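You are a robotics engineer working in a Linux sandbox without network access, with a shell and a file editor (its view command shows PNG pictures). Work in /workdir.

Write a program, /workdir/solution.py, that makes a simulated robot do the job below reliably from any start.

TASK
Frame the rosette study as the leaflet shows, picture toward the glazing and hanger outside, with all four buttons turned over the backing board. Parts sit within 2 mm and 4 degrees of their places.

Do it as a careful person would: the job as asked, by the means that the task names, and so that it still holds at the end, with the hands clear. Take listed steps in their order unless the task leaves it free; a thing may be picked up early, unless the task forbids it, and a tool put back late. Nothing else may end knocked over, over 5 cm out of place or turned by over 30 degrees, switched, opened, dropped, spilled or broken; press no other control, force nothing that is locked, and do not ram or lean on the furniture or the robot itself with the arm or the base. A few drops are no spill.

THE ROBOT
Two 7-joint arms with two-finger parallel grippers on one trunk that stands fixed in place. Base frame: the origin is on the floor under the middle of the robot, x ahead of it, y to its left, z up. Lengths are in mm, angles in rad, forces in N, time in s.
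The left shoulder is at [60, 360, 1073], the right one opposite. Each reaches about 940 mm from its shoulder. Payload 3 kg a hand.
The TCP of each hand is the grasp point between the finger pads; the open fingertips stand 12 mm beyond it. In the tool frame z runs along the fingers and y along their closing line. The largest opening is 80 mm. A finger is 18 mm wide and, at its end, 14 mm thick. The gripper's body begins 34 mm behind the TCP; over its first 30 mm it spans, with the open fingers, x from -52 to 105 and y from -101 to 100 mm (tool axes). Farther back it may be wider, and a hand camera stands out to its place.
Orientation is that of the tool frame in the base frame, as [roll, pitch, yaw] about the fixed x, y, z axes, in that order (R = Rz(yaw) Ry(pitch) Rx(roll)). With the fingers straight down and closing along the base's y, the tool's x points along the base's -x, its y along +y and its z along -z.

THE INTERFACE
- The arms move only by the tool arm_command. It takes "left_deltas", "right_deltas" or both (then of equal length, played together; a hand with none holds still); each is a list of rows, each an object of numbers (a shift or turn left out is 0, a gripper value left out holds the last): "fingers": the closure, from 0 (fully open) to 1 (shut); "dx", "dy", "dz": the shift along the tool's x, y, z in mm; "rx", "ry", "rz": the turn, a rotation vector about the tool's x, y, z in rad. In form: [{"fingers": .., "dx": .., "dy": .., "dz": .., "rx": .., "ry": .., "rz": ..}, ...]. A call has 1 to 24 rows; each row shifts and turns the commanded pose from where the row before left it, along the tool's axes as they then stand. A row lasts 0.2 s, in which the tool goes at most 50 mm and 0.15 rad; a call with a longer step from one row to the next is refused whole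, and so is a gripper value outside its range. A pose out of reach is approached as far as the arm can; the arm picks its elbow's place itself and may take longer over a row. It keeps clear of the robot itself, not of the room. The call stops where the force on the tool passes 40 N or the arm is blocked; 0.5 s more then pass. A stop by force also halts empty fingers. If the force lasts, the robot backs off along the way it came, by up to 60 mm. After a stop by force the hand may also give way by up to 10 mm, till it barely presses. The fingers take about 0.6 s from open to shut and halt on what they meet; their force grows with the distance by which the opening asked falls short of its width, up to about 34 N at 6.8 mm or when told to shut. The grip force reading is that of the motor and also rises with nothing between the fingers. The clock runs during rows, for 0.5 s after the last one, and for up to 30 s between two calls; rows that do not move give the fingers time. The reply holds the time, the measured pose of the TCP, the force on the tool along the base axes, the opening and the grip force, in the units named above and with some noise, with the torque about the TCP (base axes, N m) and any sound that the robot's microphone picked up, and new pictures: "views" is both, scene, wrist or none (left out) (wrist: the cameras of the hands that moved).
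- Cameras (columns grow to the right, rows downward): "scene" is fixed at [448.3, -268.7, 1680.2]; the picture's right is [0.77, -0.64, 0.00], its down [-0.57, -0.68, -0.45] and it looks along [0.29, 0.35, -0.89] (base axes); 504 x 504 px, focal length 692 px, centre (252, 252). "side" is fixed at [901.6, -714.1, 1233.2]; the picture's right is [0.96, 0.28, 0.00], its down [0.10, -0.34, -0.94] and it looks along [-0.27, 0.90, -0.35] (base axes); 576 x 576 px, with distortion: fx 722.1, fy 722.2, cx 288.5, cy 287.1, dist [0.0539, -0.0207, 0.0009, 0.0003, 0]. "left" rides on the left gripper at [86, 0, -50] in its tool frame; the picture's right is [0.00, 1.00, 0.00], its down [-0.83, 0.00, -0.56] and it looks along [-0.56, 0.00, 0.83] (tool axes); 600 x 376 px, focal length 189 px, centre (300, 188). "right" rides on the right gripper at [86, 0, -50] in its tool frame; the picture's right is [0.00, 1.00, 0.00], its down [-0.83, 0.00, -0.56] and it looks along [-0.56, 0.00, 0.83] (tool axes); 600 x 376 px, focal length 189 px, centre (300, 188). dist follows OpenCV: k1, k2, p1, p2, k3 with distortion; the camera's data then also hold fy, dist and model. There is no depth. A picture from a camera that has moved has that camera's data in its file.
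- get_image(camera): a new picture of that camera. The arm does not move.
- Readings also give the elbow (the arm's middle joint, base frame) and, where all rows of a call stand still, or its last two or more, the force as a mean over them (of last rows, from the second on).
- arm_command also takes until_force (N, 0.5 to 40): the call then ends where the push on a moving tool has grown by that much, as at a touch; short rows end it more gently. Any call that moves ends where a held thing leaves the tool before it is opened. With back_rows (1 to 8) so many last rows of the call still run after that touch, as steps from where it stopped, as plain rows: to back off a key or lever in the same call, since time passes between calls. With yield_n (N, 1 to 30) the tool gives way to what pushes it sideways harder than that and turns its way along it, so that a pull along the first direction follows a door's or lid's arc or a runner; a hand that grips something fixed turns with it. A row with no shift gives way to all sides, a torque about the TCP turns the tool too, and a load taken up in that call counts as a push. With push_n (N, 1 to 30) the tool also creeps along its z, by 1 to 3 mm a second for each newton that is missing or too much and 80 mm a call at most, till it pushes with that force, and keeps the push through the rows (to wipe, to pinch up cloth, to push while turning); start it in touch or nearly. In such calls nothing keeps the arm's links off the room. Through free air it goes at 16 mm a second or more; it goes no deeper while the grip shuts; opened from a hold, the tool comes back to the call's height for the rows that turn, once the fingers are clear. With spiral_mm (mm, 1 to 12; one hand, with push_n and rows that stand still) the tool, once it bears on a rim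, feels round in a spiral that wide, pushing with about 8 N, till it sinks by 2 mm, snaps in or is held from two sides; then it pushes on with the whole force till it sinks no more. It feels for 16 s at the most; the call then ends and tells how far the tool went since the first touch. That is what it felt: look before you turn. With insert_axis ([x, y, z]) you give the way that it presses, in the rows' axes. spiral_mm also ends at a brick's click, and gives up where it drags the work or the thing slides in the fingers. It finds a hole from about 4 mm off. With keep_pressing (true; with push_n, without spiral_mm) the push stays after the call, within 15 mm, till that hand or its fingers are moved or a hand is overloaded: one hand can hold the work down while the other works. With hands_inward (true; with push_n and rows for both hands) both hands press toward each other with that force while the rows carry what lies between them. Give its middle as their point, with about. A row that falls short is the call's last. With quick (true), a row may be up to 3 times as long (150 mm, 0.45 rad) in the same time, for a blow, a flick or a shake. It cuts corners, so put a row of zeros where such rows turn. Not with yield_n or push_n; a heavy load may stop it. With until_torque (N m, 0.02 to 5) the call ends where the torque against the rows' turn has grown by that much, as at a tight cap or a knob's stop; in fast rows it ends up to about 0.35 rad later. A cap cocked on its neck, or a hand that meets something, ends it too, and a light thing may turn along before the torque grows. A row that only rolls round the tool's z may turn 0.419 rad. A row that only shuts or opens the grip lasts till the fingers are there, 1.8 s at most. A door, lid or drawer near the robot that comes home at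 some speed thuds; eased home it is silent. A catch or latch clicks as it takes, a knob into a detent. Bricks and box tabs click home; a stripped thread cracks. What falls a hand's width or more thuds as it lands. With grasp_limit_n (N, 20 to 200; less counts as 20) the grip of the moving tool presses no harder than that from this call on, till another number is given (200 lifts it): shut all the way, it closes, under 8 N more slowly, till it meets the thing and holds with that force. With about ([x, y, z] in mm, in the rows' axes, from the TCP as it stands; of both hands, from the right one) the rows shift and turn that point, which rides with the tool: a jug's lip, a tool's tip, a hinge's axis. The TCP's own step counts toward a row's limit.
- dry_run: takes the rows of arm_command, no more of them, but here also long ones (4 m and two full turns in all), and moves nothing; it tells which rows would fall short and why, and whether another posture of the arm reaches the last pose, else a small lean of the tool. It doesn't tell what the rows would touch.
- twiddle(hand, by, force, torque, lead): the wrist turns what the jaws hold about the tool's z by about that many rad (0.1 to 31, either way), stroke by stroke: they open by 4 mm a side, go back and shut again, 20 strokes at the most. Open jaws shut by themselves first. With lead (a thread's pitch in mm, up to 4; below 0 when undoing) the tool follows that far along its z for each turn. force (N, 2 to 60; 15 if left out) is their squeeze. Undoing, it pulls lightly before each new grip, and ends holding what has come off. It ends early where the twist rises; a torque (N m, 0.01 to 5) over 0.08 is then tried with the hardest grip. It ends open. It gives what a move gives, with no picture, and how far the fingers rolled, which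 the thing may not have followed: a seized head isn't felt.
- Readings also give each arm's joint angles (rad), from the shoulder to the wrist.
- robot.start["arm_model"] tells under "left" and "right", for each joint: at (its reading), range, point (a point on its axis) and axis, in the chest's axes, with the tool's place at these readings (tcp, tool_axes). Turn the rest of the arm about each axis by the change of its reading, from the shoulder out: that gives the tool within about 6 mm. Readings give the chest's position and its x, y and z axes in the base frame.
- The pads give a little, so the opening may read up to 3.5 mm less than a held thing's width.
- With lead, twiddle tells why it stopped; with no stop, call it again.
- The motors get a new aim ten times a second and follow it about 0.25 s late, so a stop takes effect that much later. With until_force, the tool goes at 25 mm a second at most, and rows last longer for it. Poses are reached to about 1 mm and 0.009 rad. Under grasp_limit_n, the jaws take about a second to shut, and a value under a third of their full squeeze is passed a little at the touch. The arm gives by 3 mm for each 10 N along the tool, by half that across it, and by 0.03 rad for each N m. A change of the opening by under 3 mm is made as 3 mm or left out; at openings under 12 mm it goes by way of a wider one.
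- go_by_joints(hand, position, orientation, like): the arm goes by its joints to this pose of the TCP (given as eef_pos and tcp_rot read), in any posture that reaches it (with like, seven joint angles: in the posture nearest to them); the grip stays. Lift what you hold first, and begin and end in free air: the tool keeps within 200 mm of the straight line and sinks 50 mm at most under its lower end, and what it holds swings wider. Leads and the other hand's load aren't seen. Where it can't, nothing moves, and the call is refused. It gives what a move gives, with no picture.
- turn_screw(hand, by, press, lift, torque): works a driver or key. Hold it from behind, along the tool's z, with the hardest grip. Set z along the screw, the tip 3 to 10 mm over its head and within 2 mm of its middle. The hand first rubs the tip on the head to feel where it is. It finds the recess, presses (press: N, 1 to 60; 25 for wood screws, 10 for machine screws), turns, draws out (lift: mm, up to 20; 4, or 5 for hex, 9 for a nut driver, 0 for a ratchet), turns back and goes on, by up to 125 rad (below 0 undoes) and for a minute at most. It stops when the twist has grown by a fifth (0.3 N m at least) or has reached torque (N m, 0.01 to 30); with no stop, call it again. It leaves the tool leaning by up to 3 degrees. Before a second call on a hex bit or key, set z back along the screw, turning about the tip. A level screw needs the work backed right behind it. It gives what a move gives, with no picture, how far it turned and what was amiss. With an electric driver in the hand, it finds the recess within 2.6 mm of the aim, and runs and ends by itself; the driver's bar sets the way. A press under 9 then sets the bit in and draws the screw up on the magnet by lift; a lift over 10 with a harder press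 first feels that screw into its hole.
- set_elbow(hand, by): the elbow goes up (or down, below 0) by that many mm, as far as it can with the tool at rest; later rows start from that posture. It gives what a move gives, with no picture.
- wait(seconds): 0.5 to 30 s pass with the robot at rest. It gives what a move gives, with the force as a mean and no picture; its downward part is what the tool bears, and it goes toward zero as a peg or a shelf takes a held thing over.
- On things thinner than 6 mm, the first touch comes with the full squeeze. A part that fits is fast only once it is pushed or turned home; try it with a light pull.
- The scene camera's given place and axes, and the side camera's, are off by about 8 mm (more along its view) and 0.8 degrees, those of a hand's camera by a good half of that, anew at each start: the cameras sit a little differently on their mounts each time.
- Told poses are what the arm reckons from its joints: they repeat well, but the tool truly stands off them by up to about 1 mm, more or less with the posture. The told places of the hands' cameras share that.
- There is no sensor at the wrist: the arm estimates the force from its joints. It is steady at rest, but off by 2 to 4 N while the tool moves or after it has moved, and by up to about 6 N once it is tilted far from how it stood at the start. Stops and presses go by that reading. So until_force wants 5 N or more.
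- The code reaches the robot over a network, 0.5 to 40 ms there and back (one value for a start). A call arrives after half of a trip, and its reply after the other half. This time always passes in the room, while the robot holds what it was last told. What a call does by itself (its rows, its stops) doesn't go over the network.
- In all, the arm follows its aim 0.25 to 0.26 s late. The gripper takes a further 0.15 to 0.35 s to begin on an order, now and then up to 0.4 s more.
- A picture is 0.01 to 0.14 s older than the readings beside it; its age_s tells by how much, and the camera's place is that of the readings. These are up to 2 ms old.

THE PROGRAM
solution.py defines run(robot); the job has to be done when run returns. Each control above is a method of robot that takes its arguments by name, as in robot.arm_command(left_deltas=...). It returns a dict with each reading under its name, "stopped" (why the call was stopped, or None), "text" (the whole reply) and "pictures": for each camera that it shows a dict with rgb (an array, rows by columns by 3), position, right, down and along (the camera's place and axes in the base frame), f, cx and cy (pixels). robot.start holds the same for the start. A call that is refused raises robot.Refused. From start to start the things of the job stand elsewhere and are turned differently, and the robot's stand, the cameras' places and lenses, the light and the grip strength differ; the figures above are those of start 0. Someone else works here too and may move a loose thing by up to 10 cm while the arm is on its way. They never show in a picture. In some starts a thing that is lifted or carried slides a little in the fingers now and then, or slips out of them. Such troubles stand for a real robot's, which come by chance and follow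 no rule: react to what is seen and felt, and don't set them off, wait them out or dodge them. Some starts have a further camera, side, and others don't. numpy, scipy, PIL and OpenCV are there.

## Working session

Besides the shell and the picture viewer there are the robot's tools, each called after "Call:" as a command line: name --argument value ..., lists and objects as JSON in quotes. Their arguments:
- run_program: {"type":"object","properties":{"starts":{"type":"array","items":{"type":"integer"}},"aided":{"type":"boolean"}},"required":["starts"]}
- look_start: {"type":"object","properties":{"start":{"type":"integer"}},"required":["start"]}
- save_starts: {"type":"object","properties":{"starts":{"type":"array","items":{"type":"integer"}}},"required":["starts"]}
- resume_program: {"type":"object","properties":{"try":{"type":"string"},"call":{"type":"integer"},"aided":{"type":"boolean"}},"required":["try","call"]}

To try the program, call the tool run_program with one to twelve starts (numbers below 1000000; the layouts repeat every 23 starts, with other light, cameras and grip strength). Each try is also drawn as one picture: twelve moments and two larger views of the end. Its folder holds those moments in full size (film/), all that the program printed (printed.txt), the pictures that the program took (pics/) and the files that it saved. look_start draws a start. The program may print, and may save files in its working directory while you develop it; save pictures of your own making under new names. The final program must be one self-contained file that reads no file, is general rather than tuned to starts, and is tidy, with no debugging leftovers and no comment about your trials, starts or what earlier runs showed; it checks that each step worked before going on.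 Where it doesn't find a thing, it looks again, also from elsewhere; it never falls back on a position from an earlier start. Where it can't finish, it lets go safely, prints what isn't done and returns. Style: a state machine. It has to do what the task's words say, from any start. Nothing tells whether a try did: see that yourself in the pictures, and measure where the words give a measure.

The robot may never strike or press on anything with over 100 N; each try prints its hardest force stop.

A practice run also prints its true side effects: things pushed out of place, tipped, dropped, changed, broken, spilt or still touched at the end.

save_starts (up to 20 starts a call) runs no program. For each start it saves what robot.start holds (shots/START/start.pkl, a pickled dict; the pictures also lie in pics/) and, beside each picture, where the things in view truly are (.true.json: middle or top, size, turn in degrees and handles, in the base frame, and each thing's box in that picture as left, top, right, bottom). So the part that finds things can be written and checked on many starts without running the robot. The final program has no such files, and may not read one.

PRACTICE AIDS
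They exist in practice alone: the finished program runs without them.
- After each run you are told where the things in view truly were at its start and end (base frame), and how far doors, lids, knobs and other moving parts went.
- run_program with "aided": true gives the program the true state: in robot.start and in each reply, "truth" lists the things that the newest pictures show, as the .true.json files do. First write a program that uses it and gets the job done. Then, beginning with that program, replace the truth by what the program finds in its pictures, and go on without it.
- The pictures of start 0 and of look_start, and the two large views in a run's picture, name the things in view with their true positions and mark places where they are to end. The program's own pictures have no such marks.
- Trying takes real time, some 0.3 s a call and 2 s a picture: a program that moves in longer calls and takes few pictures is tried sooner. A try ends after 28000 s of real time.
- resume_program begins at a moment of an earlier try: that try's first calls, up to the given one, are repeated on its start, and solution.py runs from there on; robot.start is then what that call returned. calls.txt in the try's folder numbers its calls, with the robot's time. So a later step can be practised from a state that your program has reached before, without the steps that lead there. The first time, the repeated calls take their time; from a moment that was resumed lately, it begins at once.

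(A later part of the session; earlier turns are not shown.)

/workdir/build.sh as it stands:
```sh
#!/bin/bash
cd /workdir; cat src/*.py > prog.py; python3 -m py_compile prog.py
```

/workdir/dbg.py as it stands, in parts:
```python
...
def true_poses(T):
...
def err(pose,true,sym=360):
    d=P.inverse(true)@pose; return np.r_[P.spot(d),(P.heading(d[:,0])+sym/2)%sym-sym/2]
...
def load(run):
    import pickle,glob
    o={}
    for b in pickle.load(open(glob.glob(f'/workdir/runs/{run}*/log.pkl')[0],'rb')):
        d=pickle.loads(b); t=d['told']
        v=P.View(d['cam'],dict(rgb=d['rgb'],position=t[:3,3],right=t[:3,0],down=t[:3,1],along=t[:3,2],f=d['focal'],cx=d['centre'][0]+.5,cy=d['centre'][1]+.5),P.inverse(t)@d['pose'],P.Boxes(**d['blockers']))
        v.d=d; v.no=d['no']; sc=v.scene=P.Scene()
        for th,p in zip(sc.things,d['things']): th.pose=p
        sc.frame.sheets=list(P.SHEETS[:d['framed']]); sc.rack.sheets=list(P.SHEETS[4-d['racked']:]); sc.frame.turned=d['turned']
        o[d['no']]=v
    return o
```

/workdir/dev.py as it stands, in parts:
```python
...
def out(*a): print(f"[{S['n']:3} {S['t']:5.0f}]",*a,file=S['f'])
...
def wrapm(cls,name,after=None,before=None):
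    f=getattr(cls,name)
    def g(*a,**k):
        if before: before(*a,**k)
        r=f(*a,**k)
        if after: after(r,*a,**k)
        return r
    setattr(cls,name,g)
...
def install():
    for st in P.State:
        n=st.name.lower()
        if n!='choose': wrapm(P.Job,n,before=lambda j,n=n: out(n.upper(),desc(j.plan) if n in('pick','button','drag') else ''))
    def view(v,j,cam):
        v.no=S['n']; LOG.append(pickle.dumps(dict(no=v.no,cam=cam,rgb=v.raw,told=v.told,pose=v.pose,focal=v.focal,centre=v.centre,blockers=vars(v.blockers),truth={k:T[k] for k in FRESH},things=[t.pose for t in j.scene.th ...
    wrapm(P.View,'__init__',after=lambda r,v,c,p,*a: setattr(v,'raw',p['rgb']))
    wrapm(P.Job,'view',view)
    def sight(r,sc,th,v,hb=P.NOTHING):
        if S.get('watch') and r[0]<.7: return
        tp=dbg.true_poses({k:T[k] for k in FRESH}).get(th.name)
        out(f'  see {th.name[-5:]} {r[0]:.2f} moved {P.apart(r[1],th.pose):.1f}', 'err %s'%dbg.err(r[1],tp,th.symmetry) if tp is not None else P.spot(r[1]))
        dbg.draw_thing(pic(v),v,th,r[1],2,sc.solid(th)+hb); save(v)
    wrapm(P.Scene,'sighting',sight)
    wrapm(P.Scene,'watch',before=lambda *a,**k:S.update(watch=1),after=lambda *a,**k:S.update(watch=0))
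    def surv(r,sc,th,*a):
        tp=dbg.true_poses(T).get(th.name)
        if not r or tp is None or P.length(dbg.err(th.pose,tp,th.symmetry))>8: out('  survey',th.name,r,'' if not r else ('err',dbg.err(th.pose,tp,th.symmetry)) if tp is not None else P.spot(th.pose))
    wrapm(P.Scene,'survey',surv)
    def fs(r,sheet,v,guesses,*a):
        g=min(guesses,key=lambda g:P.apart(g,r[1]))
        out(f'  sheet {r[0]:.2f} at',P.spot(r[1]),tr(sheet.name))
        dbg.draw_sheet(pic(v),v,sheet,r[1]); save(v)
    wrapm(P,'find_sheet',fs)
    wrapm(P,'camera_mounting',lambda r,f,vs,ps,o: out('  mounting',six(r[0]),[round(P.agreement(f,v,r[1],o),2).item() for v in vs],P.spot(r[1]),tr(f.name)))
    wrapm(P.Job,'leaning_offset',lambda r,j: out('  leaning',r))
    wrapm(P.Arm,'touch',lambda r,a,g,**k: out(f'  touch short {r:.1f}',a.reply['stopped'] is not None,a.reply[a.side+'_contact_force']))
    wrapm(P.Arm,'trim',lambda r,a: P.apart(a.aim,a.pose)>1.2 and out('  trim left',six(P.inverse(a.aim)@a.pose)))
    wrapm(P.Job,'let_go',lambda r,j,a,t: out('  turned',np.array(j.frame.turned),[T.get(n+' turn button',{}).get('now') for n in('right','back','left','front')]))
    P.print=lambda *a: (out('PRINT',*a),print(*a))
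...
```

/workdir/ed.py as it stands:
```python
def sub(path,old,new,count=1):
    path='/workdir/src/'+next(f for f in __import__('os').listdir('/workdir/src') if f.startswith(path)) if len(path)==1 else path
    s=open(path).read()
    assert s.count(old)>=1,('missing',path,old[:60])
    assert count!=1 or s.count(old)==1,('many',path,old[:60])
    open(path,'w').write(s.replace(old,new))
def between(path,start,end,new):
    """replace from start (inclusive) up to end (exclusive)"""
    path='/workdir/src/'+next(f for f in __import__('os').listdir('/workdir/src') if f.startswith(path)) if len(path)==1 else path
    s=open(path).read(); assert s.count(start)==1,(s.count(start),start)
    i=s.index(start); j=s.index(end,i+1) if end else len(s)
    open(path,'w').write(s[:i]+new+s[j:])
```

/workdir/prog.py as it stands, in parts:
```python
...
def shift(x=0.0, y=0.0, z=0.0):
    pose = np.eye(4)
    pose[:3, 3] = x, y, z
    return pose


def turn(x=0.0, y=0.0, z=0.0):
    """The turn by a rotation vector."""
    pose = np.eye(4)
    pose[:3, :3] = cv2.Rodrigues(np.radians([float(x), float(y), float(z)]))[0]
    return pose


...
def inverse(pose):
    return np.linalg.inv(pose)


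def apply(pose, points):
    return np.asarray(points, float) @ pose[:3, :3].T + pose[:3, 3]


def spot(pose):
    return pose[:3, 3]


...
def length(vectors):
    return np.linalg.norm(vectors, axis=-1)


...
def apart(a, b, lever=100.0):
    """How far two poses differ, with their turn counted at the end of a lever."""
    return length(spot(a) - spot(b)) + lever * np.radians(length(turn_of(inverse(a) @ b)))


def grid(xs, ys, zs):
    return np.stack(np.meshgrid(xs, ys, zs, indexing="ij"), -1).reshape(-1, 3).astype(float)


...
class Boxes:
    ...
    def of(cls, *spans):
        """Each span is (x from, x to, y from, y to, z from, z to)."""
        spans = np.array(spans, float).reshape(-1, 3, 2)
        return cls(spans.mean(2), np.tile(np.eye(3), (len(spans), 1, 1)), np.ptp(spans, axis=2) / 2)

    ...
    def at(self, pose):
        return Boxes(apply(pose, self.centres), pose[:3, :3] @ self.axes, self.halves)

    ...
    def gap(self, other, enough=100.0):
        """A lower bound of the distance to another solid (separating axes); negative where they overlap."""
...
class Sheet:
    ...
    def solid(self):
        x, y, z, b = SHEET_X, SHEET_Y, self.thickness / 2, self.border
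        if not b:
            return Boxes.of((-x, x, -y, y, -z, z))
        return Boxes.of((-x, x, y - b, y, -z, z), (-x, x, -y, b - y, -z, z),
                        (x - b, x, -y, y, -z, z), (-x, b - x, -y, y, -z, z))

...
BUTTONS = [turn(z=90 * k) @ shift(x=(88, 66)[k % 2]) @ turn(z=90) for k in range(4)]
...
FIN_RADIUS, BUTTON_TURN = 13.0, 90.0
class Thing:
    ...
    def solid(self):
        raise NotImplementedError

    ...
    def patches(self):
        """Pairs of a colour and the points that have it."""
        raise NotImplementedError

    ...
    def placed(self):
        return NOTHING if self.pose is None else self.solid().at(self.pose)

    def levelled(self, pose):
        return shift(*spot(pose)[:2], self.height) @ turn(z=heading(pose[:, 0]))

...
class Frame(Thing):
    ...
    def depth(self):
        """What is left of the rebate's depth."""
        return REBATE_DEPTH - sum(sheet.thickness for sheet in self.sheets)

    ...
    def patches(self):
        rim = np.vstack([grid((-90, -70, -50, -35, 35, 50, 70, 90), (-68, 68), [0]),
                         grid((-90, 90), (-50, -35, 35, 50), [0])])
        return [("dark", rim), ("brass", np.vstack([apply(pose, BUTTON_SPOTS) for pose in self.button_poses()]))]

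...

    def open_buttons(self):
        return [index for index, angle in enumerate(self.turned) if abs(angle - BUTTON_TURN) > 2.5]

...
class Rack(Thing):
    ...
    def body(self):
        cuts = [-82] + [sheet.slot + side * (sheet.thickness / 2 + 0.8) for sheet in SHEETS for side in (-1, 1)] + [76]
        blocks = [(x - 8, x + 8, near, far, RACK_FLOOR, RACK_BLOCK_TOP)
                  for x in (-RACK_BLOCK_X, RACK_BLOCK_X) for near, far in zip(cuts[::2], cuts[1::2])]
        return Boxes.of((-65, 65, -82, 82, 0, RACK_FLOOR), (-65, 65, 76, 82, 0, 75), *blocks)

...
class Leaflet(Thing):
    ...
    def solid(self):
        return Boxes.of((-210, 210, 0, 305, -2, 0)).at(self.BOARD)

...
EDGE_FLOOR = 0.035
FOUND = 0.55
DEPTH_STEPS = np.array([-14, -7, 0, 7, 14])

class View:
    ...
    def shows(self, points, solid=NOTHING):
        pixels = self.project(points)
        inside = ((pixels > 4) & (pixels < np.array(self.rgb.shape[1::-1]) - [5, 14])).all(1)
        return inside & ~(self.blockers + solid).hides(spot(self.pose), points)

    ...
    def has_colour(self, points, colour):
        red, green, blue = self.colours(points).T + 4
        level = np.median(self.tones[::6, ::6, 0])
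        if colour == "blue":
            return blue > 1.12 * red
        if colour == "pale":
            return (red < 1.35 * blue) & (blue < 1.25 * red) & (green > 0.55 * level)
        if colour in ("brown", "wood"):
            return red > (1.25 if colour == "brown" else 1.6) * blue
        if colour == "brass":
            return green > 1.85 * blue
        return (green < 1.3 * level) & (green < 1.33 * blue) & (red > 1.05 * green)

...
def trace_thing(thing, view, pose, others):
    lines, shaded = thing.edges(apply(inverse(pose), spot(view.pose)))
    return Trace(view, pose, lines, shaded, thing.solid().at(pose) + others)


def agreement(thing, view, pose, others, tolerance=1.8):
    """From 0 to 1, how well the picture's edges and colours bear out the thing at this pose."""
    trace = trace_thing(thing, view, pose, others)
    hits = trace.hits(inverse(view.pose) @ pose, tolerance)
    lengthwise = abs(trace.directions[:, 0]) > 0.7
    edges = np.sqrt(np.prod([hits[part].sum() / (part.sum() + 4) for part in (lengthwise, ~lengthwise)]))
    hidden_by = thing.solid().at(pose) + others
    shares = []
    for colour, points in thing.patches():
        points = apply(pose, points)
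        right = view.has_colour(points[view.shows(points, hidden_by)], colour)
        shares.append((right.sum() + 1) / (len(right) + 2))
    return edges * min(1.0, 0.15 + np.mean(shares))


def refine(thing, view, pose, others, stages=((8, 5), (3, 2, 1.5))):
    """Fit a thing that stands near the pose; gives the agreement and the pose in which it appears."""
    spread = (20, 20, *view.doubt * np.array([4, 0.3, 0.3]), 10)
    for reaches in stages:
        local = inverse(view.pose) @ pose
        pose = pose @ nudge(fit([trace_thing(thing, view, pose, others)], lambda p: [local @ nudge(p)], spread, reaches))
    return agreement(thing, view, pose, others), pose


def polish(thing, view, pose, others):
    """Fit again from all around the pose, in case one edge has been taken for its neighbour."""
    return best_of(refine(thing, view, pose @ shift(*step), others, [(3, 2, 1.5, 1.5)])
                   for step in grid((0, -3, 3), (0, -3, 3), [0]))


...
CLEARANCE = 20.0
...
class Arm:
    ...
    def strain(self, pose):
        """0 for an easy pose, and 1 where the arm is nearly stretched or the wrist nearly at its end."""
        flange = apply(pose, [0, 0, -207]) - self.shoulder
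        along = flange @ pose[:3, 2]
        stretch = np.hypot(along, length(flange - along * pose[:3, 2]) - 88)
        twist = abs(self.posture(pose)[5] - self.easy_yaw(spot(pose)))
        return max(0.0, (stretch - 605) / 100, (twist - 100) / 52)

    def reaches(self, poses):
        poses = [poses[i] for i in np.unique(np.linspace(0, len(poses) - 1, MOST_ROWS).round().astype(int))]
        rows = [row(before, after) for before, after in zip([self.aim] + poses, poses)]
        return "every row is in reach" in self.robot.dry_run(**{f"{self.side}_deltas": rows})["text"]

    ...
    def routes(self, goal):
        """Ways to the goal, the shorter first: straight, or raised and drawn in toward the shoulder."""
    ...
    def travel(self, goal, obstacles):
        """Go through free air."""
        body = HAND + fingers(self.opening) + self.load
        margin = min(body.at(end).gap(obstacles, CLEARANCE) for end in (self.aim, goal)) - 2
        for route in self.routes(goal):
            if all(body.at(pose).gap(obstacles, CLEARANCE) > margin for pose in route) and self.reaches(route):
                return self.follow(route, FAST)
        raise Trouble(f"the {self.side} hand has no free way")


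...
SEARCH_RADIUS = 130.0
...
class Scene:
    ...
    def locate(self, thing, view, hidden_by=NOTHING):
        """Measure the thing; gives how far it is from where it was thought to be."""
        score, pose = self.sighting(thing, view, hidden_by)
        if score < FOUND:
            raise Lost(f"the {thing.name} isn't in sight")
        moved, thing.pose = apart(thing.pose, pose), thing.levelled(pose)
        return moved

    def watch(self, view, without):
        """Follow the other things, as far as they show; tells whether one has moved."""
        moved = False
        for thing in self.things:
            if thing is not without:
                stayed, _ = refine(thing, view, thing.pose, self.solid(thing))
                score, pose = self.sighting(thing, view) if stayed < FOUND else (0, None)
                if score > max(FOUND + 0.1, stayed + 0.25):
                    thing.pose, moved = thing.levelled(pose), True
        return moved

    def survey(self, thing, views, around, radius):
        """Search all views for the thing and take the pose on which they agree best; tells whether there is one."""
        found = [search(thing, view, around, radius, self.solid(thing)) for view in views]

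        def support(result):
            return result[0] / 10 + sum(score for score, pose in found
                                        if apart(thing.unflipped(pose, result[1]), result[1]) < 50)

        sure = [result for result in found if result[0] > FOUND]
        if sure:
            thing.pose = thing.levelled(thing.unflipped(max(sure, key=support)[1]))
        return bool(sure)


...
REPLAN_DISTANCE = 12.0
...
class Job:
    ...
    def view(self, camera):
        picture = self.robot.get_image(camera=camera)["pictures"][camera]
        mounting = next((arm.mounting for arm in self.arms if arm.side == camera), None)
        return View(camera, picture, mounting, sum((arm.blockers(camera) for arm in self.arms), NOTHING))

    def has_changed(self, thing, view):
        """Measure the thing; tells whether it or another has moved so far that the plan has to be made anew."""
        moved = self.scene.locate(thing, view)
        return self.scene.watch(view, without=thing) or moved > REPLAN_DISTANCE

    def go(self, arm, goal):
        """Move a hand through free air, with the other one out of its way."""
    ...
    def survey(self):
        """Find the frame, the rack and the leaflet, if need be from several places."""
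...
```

View /workdir/v/a.png

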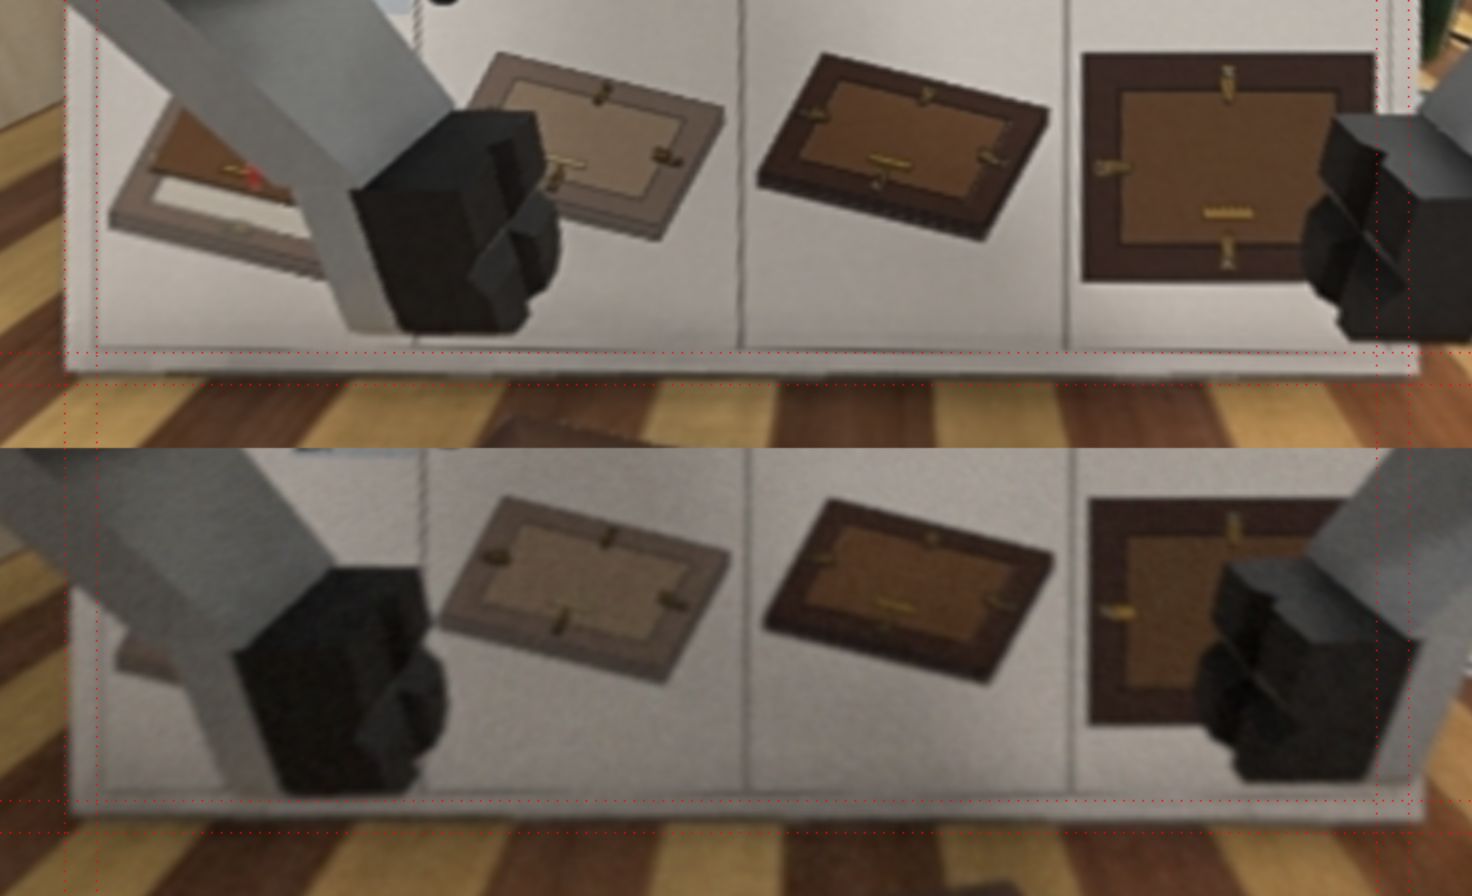

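```bash
cd /workdir && python3 - <<'EOF'
from ed import *
sub('b','Boxes.of((-210, 210, 0, 305, -2, 0))','Boxes.of((-211, 211, 3.5, 305, -2, 0))')
sub('b','''    def open_buttons(self):''','''    def read_buttons(self, view):
        """Correct the angles of buttons that plainly point elsewhere; tells whether there are any."""
        before, angles = list(self.turned), np.arange(-40, 140, 2)
        for index, button in enumerate(BUTTONS):
            arc = np.array([spot(self.pose @ button @ turn(z=angle) @ shift(17, 0, 2.5)) for angle in angles])
            tips = arc + [0, 0, 6]
            brass = view.has_colour(arc, "brass") & view.has_colour(tips, "brass")
            if view.shows(arc).all() and brass.any() and abs(np.median(angles[brass]) - before[index]) > 12:
                self.turned[index] = np.median(angles[brass])
        return self.turned != before

    def open_buttons(self):''')
sub('b','if abs(angle - BUTTON_TURN) > 2.5]','if abs(angle - BUTTON_TURN) > 2]')
sub('c','[-14, -7, 0, 7, 14]','[-16, -8, 0, 8, 16]')
sub('c','''        if colour == "blue":''','''        if colour == "clear":
            return red < 1.14 * green
        if colour == "blue":''')
between('c','def agreement(','def refine(','''def agreement(thing, view, pose, others, tolerance=1.8, unseen=0.0):
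    """From 0 to 1, how well the picture's edges and colours bear out the thing; unseen counts for hidden parts."""
    trace = trace_thing(thing, view, pose, others)
    hits = trace.hits(inverse(view.pose) @ pose, tolerance)
    lengthwise = abs(trace.directions[:, 0]) > 0.7
    edges = [(hits[part].sum() + 4 * unseen) / (part.sum() + 4) for part in (lengthwise, ~lengthwise)]
    hidden_by = thing.solid().at(pose) + others
    shares = []
    for colour, points in thing.patches():
        points = apply(pose, points)
        right = view.has_colour(points[view.shows(points, hidden_by)], colour)
        shares.append((right.sum() + 1 + unseen) / (len(right) + 2))
    return np.sqrt(np.prod(edges)) * min(1.0, 0.15 + np.mean(shares))


''')
sub('d','''and 1 where the arm is nearly stretched or the wrist nearly at its end''','''and 1 where the arm is nearly stretched or folded, or the wrist nearly at its end''')
sub('d','(stretch - 605) / 100, ','(stretch - 605) / 100, (290 - stretch) / 90, ')
sub('d','''        for route in self.routes(goal):
            if all(body.at(pose).gap(obstacles, CLEARANCE) > margin for pose in route) and self.reaches(route):
''','''        strain = max(self.strain(self.aim), self.strain(goal), 0.9) + 0.1
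        for route in self.routes(goal):
            free = all(body.at(pose).gap(obstacles, CLEARANCE) > margin and self.strain(pose) < strain for pose in route)
            if free and self.reaches(route):
''')
between('e','    def watch(','    def survey(','''    def is_gone(self, thing, view):
        """Whether the view shows the thing's place without the thing."""
        _, pose = refine(thing, view, thing.pose, self.solid(thing))
        return agreement(thing, view, pose, self.solid(thing), unseen=1.0) < GONE

''')
sub('c','FOUND = 0.55\n','FOUND, GONE = 0.55, 0.4\n')
between('g','    def has_changed(','    def go(','''    def all_views(self):
        return [self.view(camera) for camera in ("scene", "left", "right")]

    def has_changed(self, thing, view):
        """Measure the thing; tells whether it or another has moved so far that the plan has to be made anew."""
        changed = self.scene.locate(thing, view) > REPLAN_DISTANCE
        for other in self.scene.things:
            if other is not thing and self.scene.is_gone(other, view):
                before = other.pose
                self.scene.survey(other, self.all_views(), spot(before), SEARCH_RADIUS)
                changed |= apart(before, other.pose) > 2 * REPLAN_DISTANCE
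        return changed

''')
sub('dev.py',"    wrapm(P.Scene,'watch',before=lambda *a,**k:S.update(watch=1),after=lambda *a,**k:S.update(watch=0))\n","    wrapm(P.Scene,'is_gone',lambda r,s,t,v: r and out('NOTE gone',t.name))\n    wrapm(P.Frame,'read_buttons',lambda r,f,v: r and out('NOTE buttons read',np.array(f.turned)))\n")
sub('dbg.py',"P.inverse(t)@d['pose'],","None if np.allclose(t,d['pose']) else P.inverse(t)@d['pose'],")
EOF
./build.sh; cat > g1.py <<'EOF'
import numpy as np, sys, glob, re
import prog as P, dbg
np.set_printoptions(precision=2,suppress=True,linewidth=190)
rng=np.random.default_rng(0); A={}; B=[]; C={}
for d in glob.glob(f'runs/{sys.argv[1]}*'):
    run=d.split('/')[1]; V=dbg.load(run); pr=[int(l[1:4]) for l in open(d+'/out.txt') if 'PRESS' in l]
    for k,n in enumerate(pr):
        v=V[min(i for i in V if i>n)]; fr=v.scene.frame; v.scene.locate(fr,v)
        for sh in P.SHEETS:
            pts=P.apply(fr.pose@P.shift(z=-fr.depth()),P.grid(range(-60,61,12),(-44,44),[0])); pts=pts[v.shows(pts,fr.placed())]; C.setdefault((k,sh.colour),[]).append(v.has_colour(pts,sh.colour).mean())
    for v in V.values():
        if v.doubt>.5: continue
        sc=v.scene; TP=dbg.true_poses(v.d['truth'])
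        for th in sc.things:
            if th.name not in TP: continue
            for k,p in(('stay',th.pose if P.length(dbg.err(th.pose,TP[th.name],th.symmetry))<30 else TP[th.name]),('move',P.shift(*P.turn(z=rng.uniform(0,360))[:3,0]*70)@TP[th.name])):
                _,q=P.refine(th,v,p,sc.solid(th)); A.setdefault((th.name,k),[]).append(P.agreement(th,v,q,sc.solid(th),unseen=1))
        fr=sc.frame; s,p=P.polish(fr,v,fr.pose,P.NOTHING)
        if s>.75:
            fr.pose=fr.levelled(p); t=list(fr.turned); fr.turned=[999]*4; fr.read_buttons(v); B+=[a-b for a,b in zip(fr.turned,t) if a!=999]
for k,a in A.items(): print(k,len(a),np.percentile(a,[0,5,10,25,50,75,90]))
print('buttons',len(B),np.percentile(B,[0,1,5,50,95,99,100]))
for k in range(4): print(k,{sh.colour:(round(min(C[k,sh.colour]),2).item(),round(max(C[k,sh.colour]),2).item()) for sh in P.SHEETS})
EOF
python3 g1.py 012
```

```text
('picture frame', 'stay') 117 [0.54 0.67 0.78 0.85 0.91 0.96 1.  ]
('picture frame', 'move') 117 [0.04 0.06 0.06 0.08 0.11 0.14 0.67]
('framing rack', 'stay') 117 [0.36 0.7  0.8  0.84 0.9  1.   1.  ]
('framing rack', 'move') 117 [0.1  0.2  0.22 0.32 0.53 1.   1.  ]
('leaflet', 'stay') 114 [0.52 0.64 0.71 0.81 0.94 0.98 1.  ]
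('leaflet', 'move') 114 [0.14 0.2  0.22 0.28 0.4  0.56 0.81]
buttons 290 [-10.94  -8.09  -5.24   0.23   8.33   9.77 107.  ]
0 {'clear': (1.0, 1.0), 'blue': (0.0, 0.0), 'pale': (1.0, 1.0), 'brown': (0.0, 0.0)}
1 {'clear': (1.0, 1.0), 'blue': (1.0, 1.0), 'pale': (0.0, 0.0), 'brown': (0.0, 0.0)}
2 {'clear': (1.0, 1.0), 'blue': (0.0, 0.0), 'pale': (1.0, 1.0), 'brown': (0.0, 0.0)}
3 {'clear': (0.0, 0.0), 'blue': (0.0, 0.0), 'pale': (0.0, 0.0), 'brown': (1.0, 1.0)}
```

```bash
cd /workdir && ls && wc -l src/*.py && cat src/g_job.py
```

```text
__pycache__
b1.py
b10.py
b2.py
b3.py
b4.py
b5.py
b6.py
b7.py
b8.py
b9.py
build.sh
dbg.py
dev.py
devsol.py
ed.py
ex.py
g1.py
m2.py
m3.py
m4.py
m5.py
meas.py
mkset.py
mont.py
o.sh
pics
prog.py
r1.py
runs
s1.py
s2.py
shots
sm.py
solution.py
src
src_v1
start0
t.py
t1.py
t2.py
t3.py
t4.py
truth.py
v
  159 src/a_geometry.py
  234 src/b_things.py
  317 src/c_vision.py
  166 src/d_arm.py
   74 src/e_scene.py
  190 src/f_plans.py
  293 src/g_job.py
 1433 total
# ----------------------------------------------------------------------------------- state machine

MOST_TROUBLES, MOST_STEPS = 12, 160
SHEET_FOUND = 0.4
REPLAN_DISTANCE = 12.0


class State(Enum):
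    SURVEY = auto()
    CHOOSE = auto()
    CALIBRATE = auto()
    PICK = auto()
    CARRY = auto()
    STAND = auto()
    LOWER = auto()
    PRESS = auto()
    BUTTON = auto()
    DRAG = auto()
    INSPECT = auto()
    RECOVER = auto()
    FINISH = auto()


class Job:
    """Each state has a method of its name, which does that step and gives the next state."""

    def __init__(self, robot):
        self.robot = robot
        self.arms = [Arm(robot, "right"), Arm(robot, "left")]
        self.scene = Scene()
        self.frame, self.rack = self.scene.frame, self.scene.rack
        self.planner = Planner(self.scene, self.arms)
        self.plan = None
        self.homes = {}

    def run(self):
        state, troubles = State.SURVEY, 0
        for _ in range(MOST_STEPS):
            if state is State.FINISH or troubles > MOST_TROUBLES:
                break
            try:
                state = getattr(self, state.name.lower())()
            except (Trouble, self.robot.Refused) as trouble:
                print(f"{state.name.lower()}: {trouble}")
                state, troubles = State.RECOVER, troubles + 1
        self.finish()

    # Looking and moving

    def view(self, camera):
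        picture = self.robot.get_image(camera=camera)["pictures"][camera]
        mounting = next((arm.mounting for arm in self.arms if arm.side == camera), None)
        return View(camera, picture, mounting, sum((arm.blockers(camera) for arm in self.arms), NOTHING))

    def all_views(self):
        return [self.view(camera) for camera in ("scene", "left", "right")]

    def has_changed(self, thing, view):
        """Measure the thing; tells whether it or another has moved so far that the plan has to be made anew."""
        changed = self.scene.locate(thing, view) > REPLAN_DISTANCE
        for other in self.scene.things:
            if other is not thing and self.scene.is_gone(other, view):
                before = other.pose
                self.scene.survey(other, self.all_views(), spot(before), SEARCH_RADIUS)
                changed |= apart(before, other.pose) > 2 * REPLAN_DISTANCE
        return changed

    def go(self, arm, goal):
        """Move a hand through free air, with the other one out of its way."""
        obstacles = self.scene.solid() + TABLE
        for other in self.arms:
            if other is not arm and apart(other.aim, other.parking) > 20:
                other.travel(other.parking, obstacles)
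        if apart(arm.aim, goal) > 0.5:
            arm.travel(goal, obstacles)

    def overlook(self, arm, place, twist, aside=0):
        """Look at a place from above, with the wrist turned that far from its middle."""
        across = unit(np.cross([0, 0, 1], arm.shoulder - place))
        for lean, height in itertools.product((0, 12, 25, 38), (125, 170, 220)):
            pose = shift(*place) @ turn(*across * lean) @ turn(z=arm.easy_yaw(place) + twist) @ shift(0, aside, height) @ DOWN
            if arm.strain(pose) < 0.8 and (HAND + fingers(FULL_OPENING)).at(pose).gap(self.scene.solid()) > 35:
                self.go(arm, pose)
                return self.view(arm.side)
        raise Trouble(f"the {arm.side} hand finds no place to look from")

    # States

    def survey(self):
        """Find the frame, the rack and the leaflet, if need be from several places."""
        for attempt in range(4):
            if attempt:
                for arm in self.arms:
                    arm.follow([shift(z=max(0, 1100 - arm.aim[2, 3])) @ arm.aim], FAST)
                arm = self.arms[attempt % 2]
                self.go(arm, arm.parking if attempt == 1 else shift(500, 100 * arm.outward, 1130) @ DOWN)
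            views = [self.view(camera) for camera in ("scene", "left", "right")]
            middle = views[0].on_level(views[0].centre[None], TABLE_Z)[0]
            if all([self.scene.survey(thing, views, middle, 450) for thing in self.scene.things]):
                for view in views:
                    self.scene.table.add(view, self.scene.solid())
                return State.CHOOSE
        print("The frame, the rack and the leaflet couldn't all be found.")
        return State.FINISH

    def choose(self):
        """Plan the next step: a sheet, a button, room for either, or putting back what was moved."""
        planner, frame = self.planner, self.frame
        if len(frame.sheets) < len(SHEETS):
            plan = planner.first_plan(planner.sheet_plans, len(SHEETS) - len(frame.sheets), (self.rack, frame))
        elif frame.open_buttons():
            plan = planner.first_plan(planner.button_plans, len(frame.open_buttons()), (frame,))
        else:
            plan = planner.best(filter(None, (planner.drag_plan(thing, self.homes[thing]) for thing in self.strayed())))
            if not plan:
                return State.INSPECT
        if not plan:
            raise Trouble("the next step is out of reach")
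        self.plan, planner.working = plan, plan.arm
        if plan.arm.mounting is None:
            return State.CALIBRATE
        if isinstance(plan, SheetPlan):
            return State.CARRY if planner.held else State.PICK
        return State.BUTTON if isinstance(plan, ButtonPlan) else State.DRAG

    def strayed(self):
        return [thing for thing, home in self.homes.items() if apart(thing.pose, home, lever=60) > 28]

    def calibrate(self):
        """Learn how the hand's camera sits by looking at the frame from four sides."""
        arm, scene, frame = self.plan.arm, self.scene, self.frame
        arm.set_opening(FULL_OPENING)
        views, poses = [], []
        for twist, aside in ((110, 40), (40, -40), (-35, 40), (-110, -40)):
            view = self.overlook(arm, spot(frame.pose), twist * arm.outward, aside)
            score, pose = scene.sighting(frame, view)
            if score < FOUND:
                raise Lost(f"the {frame.name} isn't in sight")
            views, poses, frame.pose = views + [view], poses + [pose], frame.levelled(pose)
        mounting, pose = camera_mounting(frame, views, poses, scene.solid(frame))
        if apart(mounting, np.eye(4)) > 25 or min(agreement(frame, view, pose, scene.solid(frame)) for view in views) < FOUND:
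            raise Trouble("the views of the frame don't agree")
        arm.mounting, frame.pose = mounting, pose
        for thing in (self.rack, scene.leaflet):
            scene.survey(thing, views, spot(thing.pose), SEARCH_RADIUS)
        for view in views:
            scene.table.add(view, scene.solid())
        return State.CHOOSE

    def pick(self):
        """Take the sheet by its top edge and lift it out of the rack."""
        arm, sheet, grip = self.plan.arm, self.plan.sheet, self.plan.grip
        self.go(arm, self.rack.pose @ sheet.racked() @ shift(0, 50, 45) @ grip)
        arm.set_opening(PICK_OPENING)
        view = self.view(arm.side)
        if self.has_changed(self.rack, view):
            return State.CHOOSE
        guesses = [self.rack.pose @ shift(x=x) @ sheet.racked() for x in range(-15, 16, 3)]
        share, pose = find_sheet(sheet, view, guesses, self.rack.body().at(self.rack.pose))
        if share < SHEET_FOUND:
            raise Trouble(f"the {sheet.name} doesn't show in its slot")
        arm.follow([pose @ shift(y=30) @ grip, pose @ grip])
        arm.trim()
        arm.grasp(sheet.thickness, sheet.name)
        self.rack.sheets.remove(sheet)
        self.planner.held, arm.load = self.plan, sheet.solid().at(inverse(grip))
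        arm.follow([pose @ shift(y=55) @ grip])
        return State.CARRY

    def carry(self):
        plan = self.plan
        self.go(plan.arm, plan.standing(self.frame) @ shift(y=50) @ plan.grip)
        return State.CHOOSE if self.has_changed(self.frame, self.view(plan.arm.side)) else State.STAND

    def stand(self):
        """Stand the sheet in the rebate and let it lean on one finger; grip it anew while an end rides on the rim."""
        plan, arm, frame = self.plan, self.plan.arm, self.frame
        aside, height = 0.0, frame.depth() + 14
        for _ in range(6):
            standing = plan.standing(frame)
            arm.follow([standing @ shift(aside, height) @ plan.grip], GENTLE)
            arm.trim()
            arm.touch(standing @ shift(aside, -1) @ plan.grip)
            arm.set_opening(12)
            arm.follow([standing @ plan.grip], GENTLE)
            arm.set_opening(45, FULL_OPENING)
            along, inward, raised = self.leaning_offset()
            if abs(along) < 2.2 and raised < 1.2:
                self.planner.held, self.planner.hinge, arm.load = None, plan.hinge, NOTHING
                return State.LOWER
            arm.set_opening(45, 15)
            arm.grasp(plan.sheet.thickness, plan.sheet.name)
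            aside, height = -along - np.clip(along, -2, 2), 3
            arm.follow([standing @ shift(y=height) @ plan.grip], GENTLE)
        raise Trouble(f"the {plan.sheet.name} won't stand in the rebate")

    def leaning_offset(self):
        """Where the middle of the leaning sheet's foot is: along the wall, toward it, and over the ledge."""
        plan, frame = self.plan, self.frame
        view = self.view(plan.arm.side)
        self.scene.locate(frame, view, plan.sheet.solid().grown(3).at(plan.standing(frame, OPEN_LEAN)))
        share, pose = find_sheet(plan.sheet, view, plan.leanings(frame), frame.placed().grown(-1))
        if share < SHEET_FOUND:
            raise Trouble(f"the {plan.sheet.name} doesn't lean on the finger")
        return apply(inverse(plan.wall(frame)) @ pose, [0, -SHEET_Y, plan.sheet.thickness / 2])

    def lower(self):
        """Let the sheet down like a lid, and draw the finger out from under its edge."""
        arm, wall = self.plan.arm, self.plan.wall(self.frame)
        arm.follow(self.plan.lowering(self.frame, 12), GENTLE)
        arm.follow([shift(*-10 * wall[:3, 1]) @ arm.aim], CREEP / 2)
        arm.follow([shift(z=30) @ arm.aim])
        return State.PRESS

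    def press(self):
        """See that the sheet is in the frame and feel that it lies flat, rubbing it down if it doesn't."""
        plan, arm, frame = self.plan, self.plan.arm, self.frame
        self.go(arm, shift(z=90) @ plan.pressing(frame))
        arm.set_opening(PRESS_OPENING)
        frame.sheets.append(plan.sheet)
        self.scene.locate(frame, self.view(arm.side))
        pressing = plan.pressing(frame)
        arm.follow([shift(z=frame.depth() + 7) @ pressing])
        arm.touch(shift(z=-10) @ pressing)
        arm.follow([shift(z=50) @ pressing])
        return State.CHOOSE

    def take_hold(self, arm, thing, handle):
        """Look at the thing from over its handle and grip that; tells whether the plan still stood."""
        self.go(arm, thing.pose @ handle @ shift(z=-90))
        arm.set_opening(thing.handle_width + HANDLE_PLAY)
        if self.has_changed(thing, self.view(arm.side)):
            return False
        arm.follow([thing.pose @ handle @ shift(z=-30), thing.pose @ handle])
        arm.trim()
        arm.grasp(thing.handle_width, f"{thing.name}'s handle")
        return True

    def let_go(self, arm, thing):
        """Let go of a handle and look at the thing again; gives the pose at which it was held, in its axes."""
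        held = arm.pose
        arm.set_opening(thing.handle_width + HANDLE_PLAY)
        arm.aim = arm.pose
        arm.follow([held @ shift(z=-90)])
        self.scene.locate(thing, self.view(arm.side))
        held = inverse(thing.pose) @ held
        if thing is self.frame:
            index = np.argmin([length(spot(button) - spot(held)) for button in BUTTONS])
            thing.turned[index] = 45 + wrap(heading((inverse(BUTTONS[index]) @ held)[:, 0]) - 45, 180)

    def button(self):
        """Twist a button by its fin, pressing down so that the frame doesn't turn with it."""
        plan, arm, frame = self.plan, self.plan.arm, self.frame
        if self.take_hold(arm, frame, frame.pinch(plan.index, plan.side, frame.turned[plan.index])):
            sweep = plan.sweep(frame, 13)
            arm.follow([shift(z=-4) @ pose for pose in sweep] + sweep[-1:], GENTLE)
            frame.turned[plan.index] = BUTTON_TURN
            self.let_go(arm, frame)
        return State.CHOOSE

    def drag(self):
        """Slide the rack or the frame over the table."""
        plan, thing = self.plan, self.plan.thing
        if self.take_hold(plan.arm, thing, plan.handle):
            self.homes.setdefault(thing, thing.pose)
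            plan.arm.follow([plan.goal @ plan.handle], GENTLE)
            thing.pose = plan.goal
            self.let_go(plan.arm, thing)
        return State.CHOOSE

    def inspect(self):
        self.overlook(self.plan.arm, spot(self.frame.pose), 0)
        return State.FINISH

    def recover(self):
        """Let go of a handle, lift the hands clear and look at everything anew."""
        held = self.planner.held
        if held and not held.arm.holds(held.sheet.thickness):
            self.planner.held, held.arm.load = None, NOTHING
            self.rack.sheets.insert(0, held.sheet)
        for arm in self.arms:
            if arm.load is NOTHING and arm.opening < PICK_OPENING:
                arm.set_opening(arm.opening + HANDLE_PLAY)
            if arm.pose[2, 3] < TABLE_Z + 190:
                arm.follow([arm.pose @ shift(z=-60)])
        return State.SURVEY

    def finish(self):
        self.view("scene")


def run(robot):
    Job(robot).run()
```

```bash
cd /workdir && cat src/f_plans.py
```

```text
# ------------------------------------------------------------------------------------------- plans

GRIP_ASIDE, GRIP_DEPTH = 42.0, 8.0
SHEET_GRIPS = [shift(side * GRIP_ASIDE, SHEET_Y - GRIP_DEPTH) @ turn(x=90) @ turn(z=90 - 90 * side) @ turn(y=tilt)
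               for tilt in (0, -15, 15, -30) for side in (1, -1)]
STAND_LEAN, OPEN_LEAN, FOOT_GAP = 20.0, 42.5, 1.2
PICK_OPENING, PRESS_OPENING, HANDLE_PLAY = 20.0, 60.0, 14.0
LEAST_GAP = 6.0


def tip_reach(direction):
    """How far the fingertips stand out from the TCP in a direction given in the tool's axes."""
    return FINGERTIP * abs(direction[2]) + 8 * abs(direction[0])


def effort(arm, poses, opening, target, scene):
    """How awkward it is to work on the target in these poses; infinite where it can't be done."""
    strain = max(arm.strain(pose) for pose in poses)
    if strain >= 1:
        return np.inf
    others, own, body = scene.solid(target), target.placed() + TABLE, HAND + fingers(opening)
    gap = min(body.at(pose).gap(others, 30) for pose in poses)
    if min(gap - 3, *(HAND.at(pose).gap(own, 30) for pose in poses)) < LEAST_GAP:
        return np.inf
    return strain ** 2 + (1 - gap / 30) ** 2 * 2


@dataclass
class SheetPlan:
    """The arm takes the sheet with the grip, and hinges it on the frame's long side at 0 or 180 degrees."""
    arm: Arm
    sheet: Sheet
    grip: np.ndarray
    hinge: int

    def cost(self, scene):
        cost = abs(self.grip[1, 0])
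        if self.sheet in scene.rack.sheets:
            pick = scene.rack.pose @ self.sheet.racked() @ self.grip
            cost += effort(self.arm, [pick], PICK_OPENING, scene.rack, scene)
        if cost < np.inf:
            poses = [self.standing(scene.frame) @ self.grip, *self.lowering(scene.frame, 3), self.pressing(scene.frame)]
            cost += effort(self.arm, poses, FULL_OPENING, scene.frame, scene)
        return cost

    def wall(self, frame):
        """Axes at the foot of the rebate's wall; the sheet is to lie toward -y."""
        below = sum(sheet.thickness for sheet in SHEETS[:SHEETS.index(self.sheet)])
        return frame.pose @ turn(z=self.hinge) @ shift(0, REBATE_Y, below - REBATE_DEPTH)

    def standing(self, frame, lean=STAND_LEAN, gap=FOOT_GAP):
        """The sheet's pose when it stands at the wall."""
        thickness = self.sheet.thickness
        foot = shift(y=-gap - thickness * np.cos(np.radians(lean)))
        return self.wall(frame) @ foot @ turn(x=90 + lean) @ shift(0, SHEET_Y, -thickness / 2)

    def leanings(self, frame):
        """Poses in which the sheet may lean on the open finger: down in the rebate, or with an end on the rim."""
        wall = self.wall(frame)
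        roll = np.degrees((frame.depth() - 0.4) / (2 * SHEET_X))
        feet = [np.eye(4), shift(y=-2.5), shift(0, 3, frame.depth())]
        feet += [shift(side * (x - SHEET_X)) @ turn(y=-side * roll) @ shift(side * SHEET_X)
                 for side in (-1, 1) for x in range(3, 24, 3)]
        return [wall @ foot @ inverse(wall) @ self.standing(frame, OPEN_LEAN + more, gap=0.5)
                for foot in feet for more in (-1.5, 1.5)]

    def lying(self, frame):
        return self.standing(frame, 90, REBATE_Y - SHEET_Y)

    def lowering(self, frame, count):
        """The open hand's poses as one finger lets the sheet's top edge down, till its tip is just over the rim."""
        depth = frame.pose[2, 3] - self.wall(frame)[2, 3]
        flat = np.degrees(np.arccos((depth + 11.4) / (2 * SHEET_Y)))
        poses = []
        for lean, tilt, gap, over_tip in np.linspace((45, STAND_LEAN, 0.5, 11), (flat, 10, -0.5, 7), count):
            edge = self.standing(frame, lean, gap) @ shift(0, SHEET_Y, self.sheet.thickness / 2) @ turn(x=tilt - lean)
            height = tip_reach(self.grip[1]) - over_tip
            poses.append(edge @ shift(0, height - self.grip[1, 3], -FULL_OPENING / 2) @ self.grip)
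        return poses

    def pressing(self, frame):
        """The hand's pose when both fingertips touch the lying sheet, beside the hanger."""
        pose = self.wall(frame) @ turn(x=90) @ self.grip
        height = self.sheet.thickness + tip_reach(self.grip[1])
        pose[:3, 3] = apply(self.wall(frame), [np.sign(self.grip[0, 3]) * 30, -REBATE_Y, height])
        return pose


@dataclass
class ButtonPlan:
    arm: Arm
    index: int
    side: int

    def cost(self, scene):
        return effort(self.arm, self.sweep(scene.frame, 5), HANDLE_PLAY, scene.frame, scene)

    def sweep(self, frame, count):
        angles = np.linspace(frame.turned[self.index], BUTTON_TURN, count)
        return [frame.pose @ frame.pinch(self.index, self.side, angle) for angle in angles]


@dataclass
class DragPlan:
    """The arm holds the thing by the handle and slides it to the goal."""
    arm: Arm
    thing: Thing
    handle: np.ndarray
    goal: np.ndarray

    def cost(self, scene):
        opening = self.thing.handle_width + HANDLE_PLAY
        way = unit(apply(inverse(self.thing.pose), spot(self.goal)))
        cost = abs(np.cross(way, spot(self.handle))[2]) / 100
        for pose in (self.thing.pose, self.goal):
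            with self.thing.supposed_at(pose):
                cost += effort(self.arm, [pose @ self.handle], opening, self.thing, scene)
        return cost


class Planner:
    """Finds the easiest way to do the next step."""

    def __init__(self, scene, arms):
        self.scene, self.arms = scene, arms
        self.working = self.hinge = self.held = None

    def cost(self, plan):
        return plan.cost(self.scene) + 0.4 * (plan.arm is not self.working)

    def best(self, plans):
        cost, plan = min(((self.cost(plan), plan) for plan in plans), key=lambda pair: pair[0], default=(np.inf, None))
        return plan if cost < np.inf else None

    def sheet_plan(self, sheet, hinge):
        if self.held and self.held.sheet is sheet:
            return self.best([replace(self.held, hinge=hinge)])
        return self.best(SheetPlan(arm, sheet, grip, hinge) for arm in self.arms for grip in SHEET_GRIPS)

    def sheet_plans(self):
        """Plans for as many of the next sheets as can be done, with the hanger at the study's top."""
        def rank(plans):
            return -len(plans), sum(self.cost(plan) + 0.2 * (plan.hinge != self.hinge) for plan in plans)

        done = self.scene.frame.sheets
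        hinges = [self.hinge] if STUDY in done else (0, 180)
        return min((list(itertools.takewhile(bool, (self.sheet_plan(sheet, hinge) for sheet in SHEETS[len(done):])))
                    for hinge in hinges), key=rank)

    def button_plans(self):
        """Plans for those of the open buttons that can be reached."""
        plans = (self.best(ButtonPlan(arm, index, side) for arm in self.arms for side in (0, 180))
                 for index in self.scene.frame.open_buttons())
        return sorted(filter(None, plans), key=self.cost)

    def drag_plan(self, thing, goal):
        others = self.scene.solid(thing)
        least = min(thing.placed().gap(others, 15), 15) - 3
        if any(thing.solid().at(pose).gap(others, 15) < least for pose in straight(thing.pose, goal, 25)):
            return None
        return self.best(DragPlan(arm, thing, handle, goal)
                         for arm in self.arms if arm.load is NOTHING for handle in thing.handles())

    def free_places(self, thing):
        """Poses on the bare table to which the thing could be slid, the nearest first, each with its distance."""
        footprint = grid(*(np.linspace(-half, half, 9) for half in thing.half_size), [0])
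        middle = (abs(footprint[:, :2]) < 0.6 * np.array(thing.half_size)).all(1)
        for distance, direction in itertools.product(range(20, 161, 20), range(0, 360, 15)):
            pose = shift(*turn(z=direction)[:3, 0] * distance) @ thing.pose
            bare = self.scene.table.bare(apply(pose, footprint))
            if bare[middle].all():
                yield distance + 200 * np.mean(~bare), pose

    def first_plan(self, plans_of, wanted, things):
        """The first of plans_of or, with none, a slide of one of the things that frees most of those wanted."""
        if plans := plans_of():
            return plans[0]
        places = [(far, thing, pose) for thing in things for far, pose in self.free_places(thing)]
        chosen, lowest = None, np.inf
        for far, thing, pose in sorted(places, key=lambda place: place[0]):
            if far > lowest:
                break
            with thing.supposed_at(pose):
                plans = plans_of()
                total = far + 300 * (wanted - len(plans)) + 60 * max(map(self.cost, plans), default=np.inf)
            if total < lowest and (drag := self.drag_plan(thing, pose)):
                chosen, lowest = drag, total
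        return chosen
```

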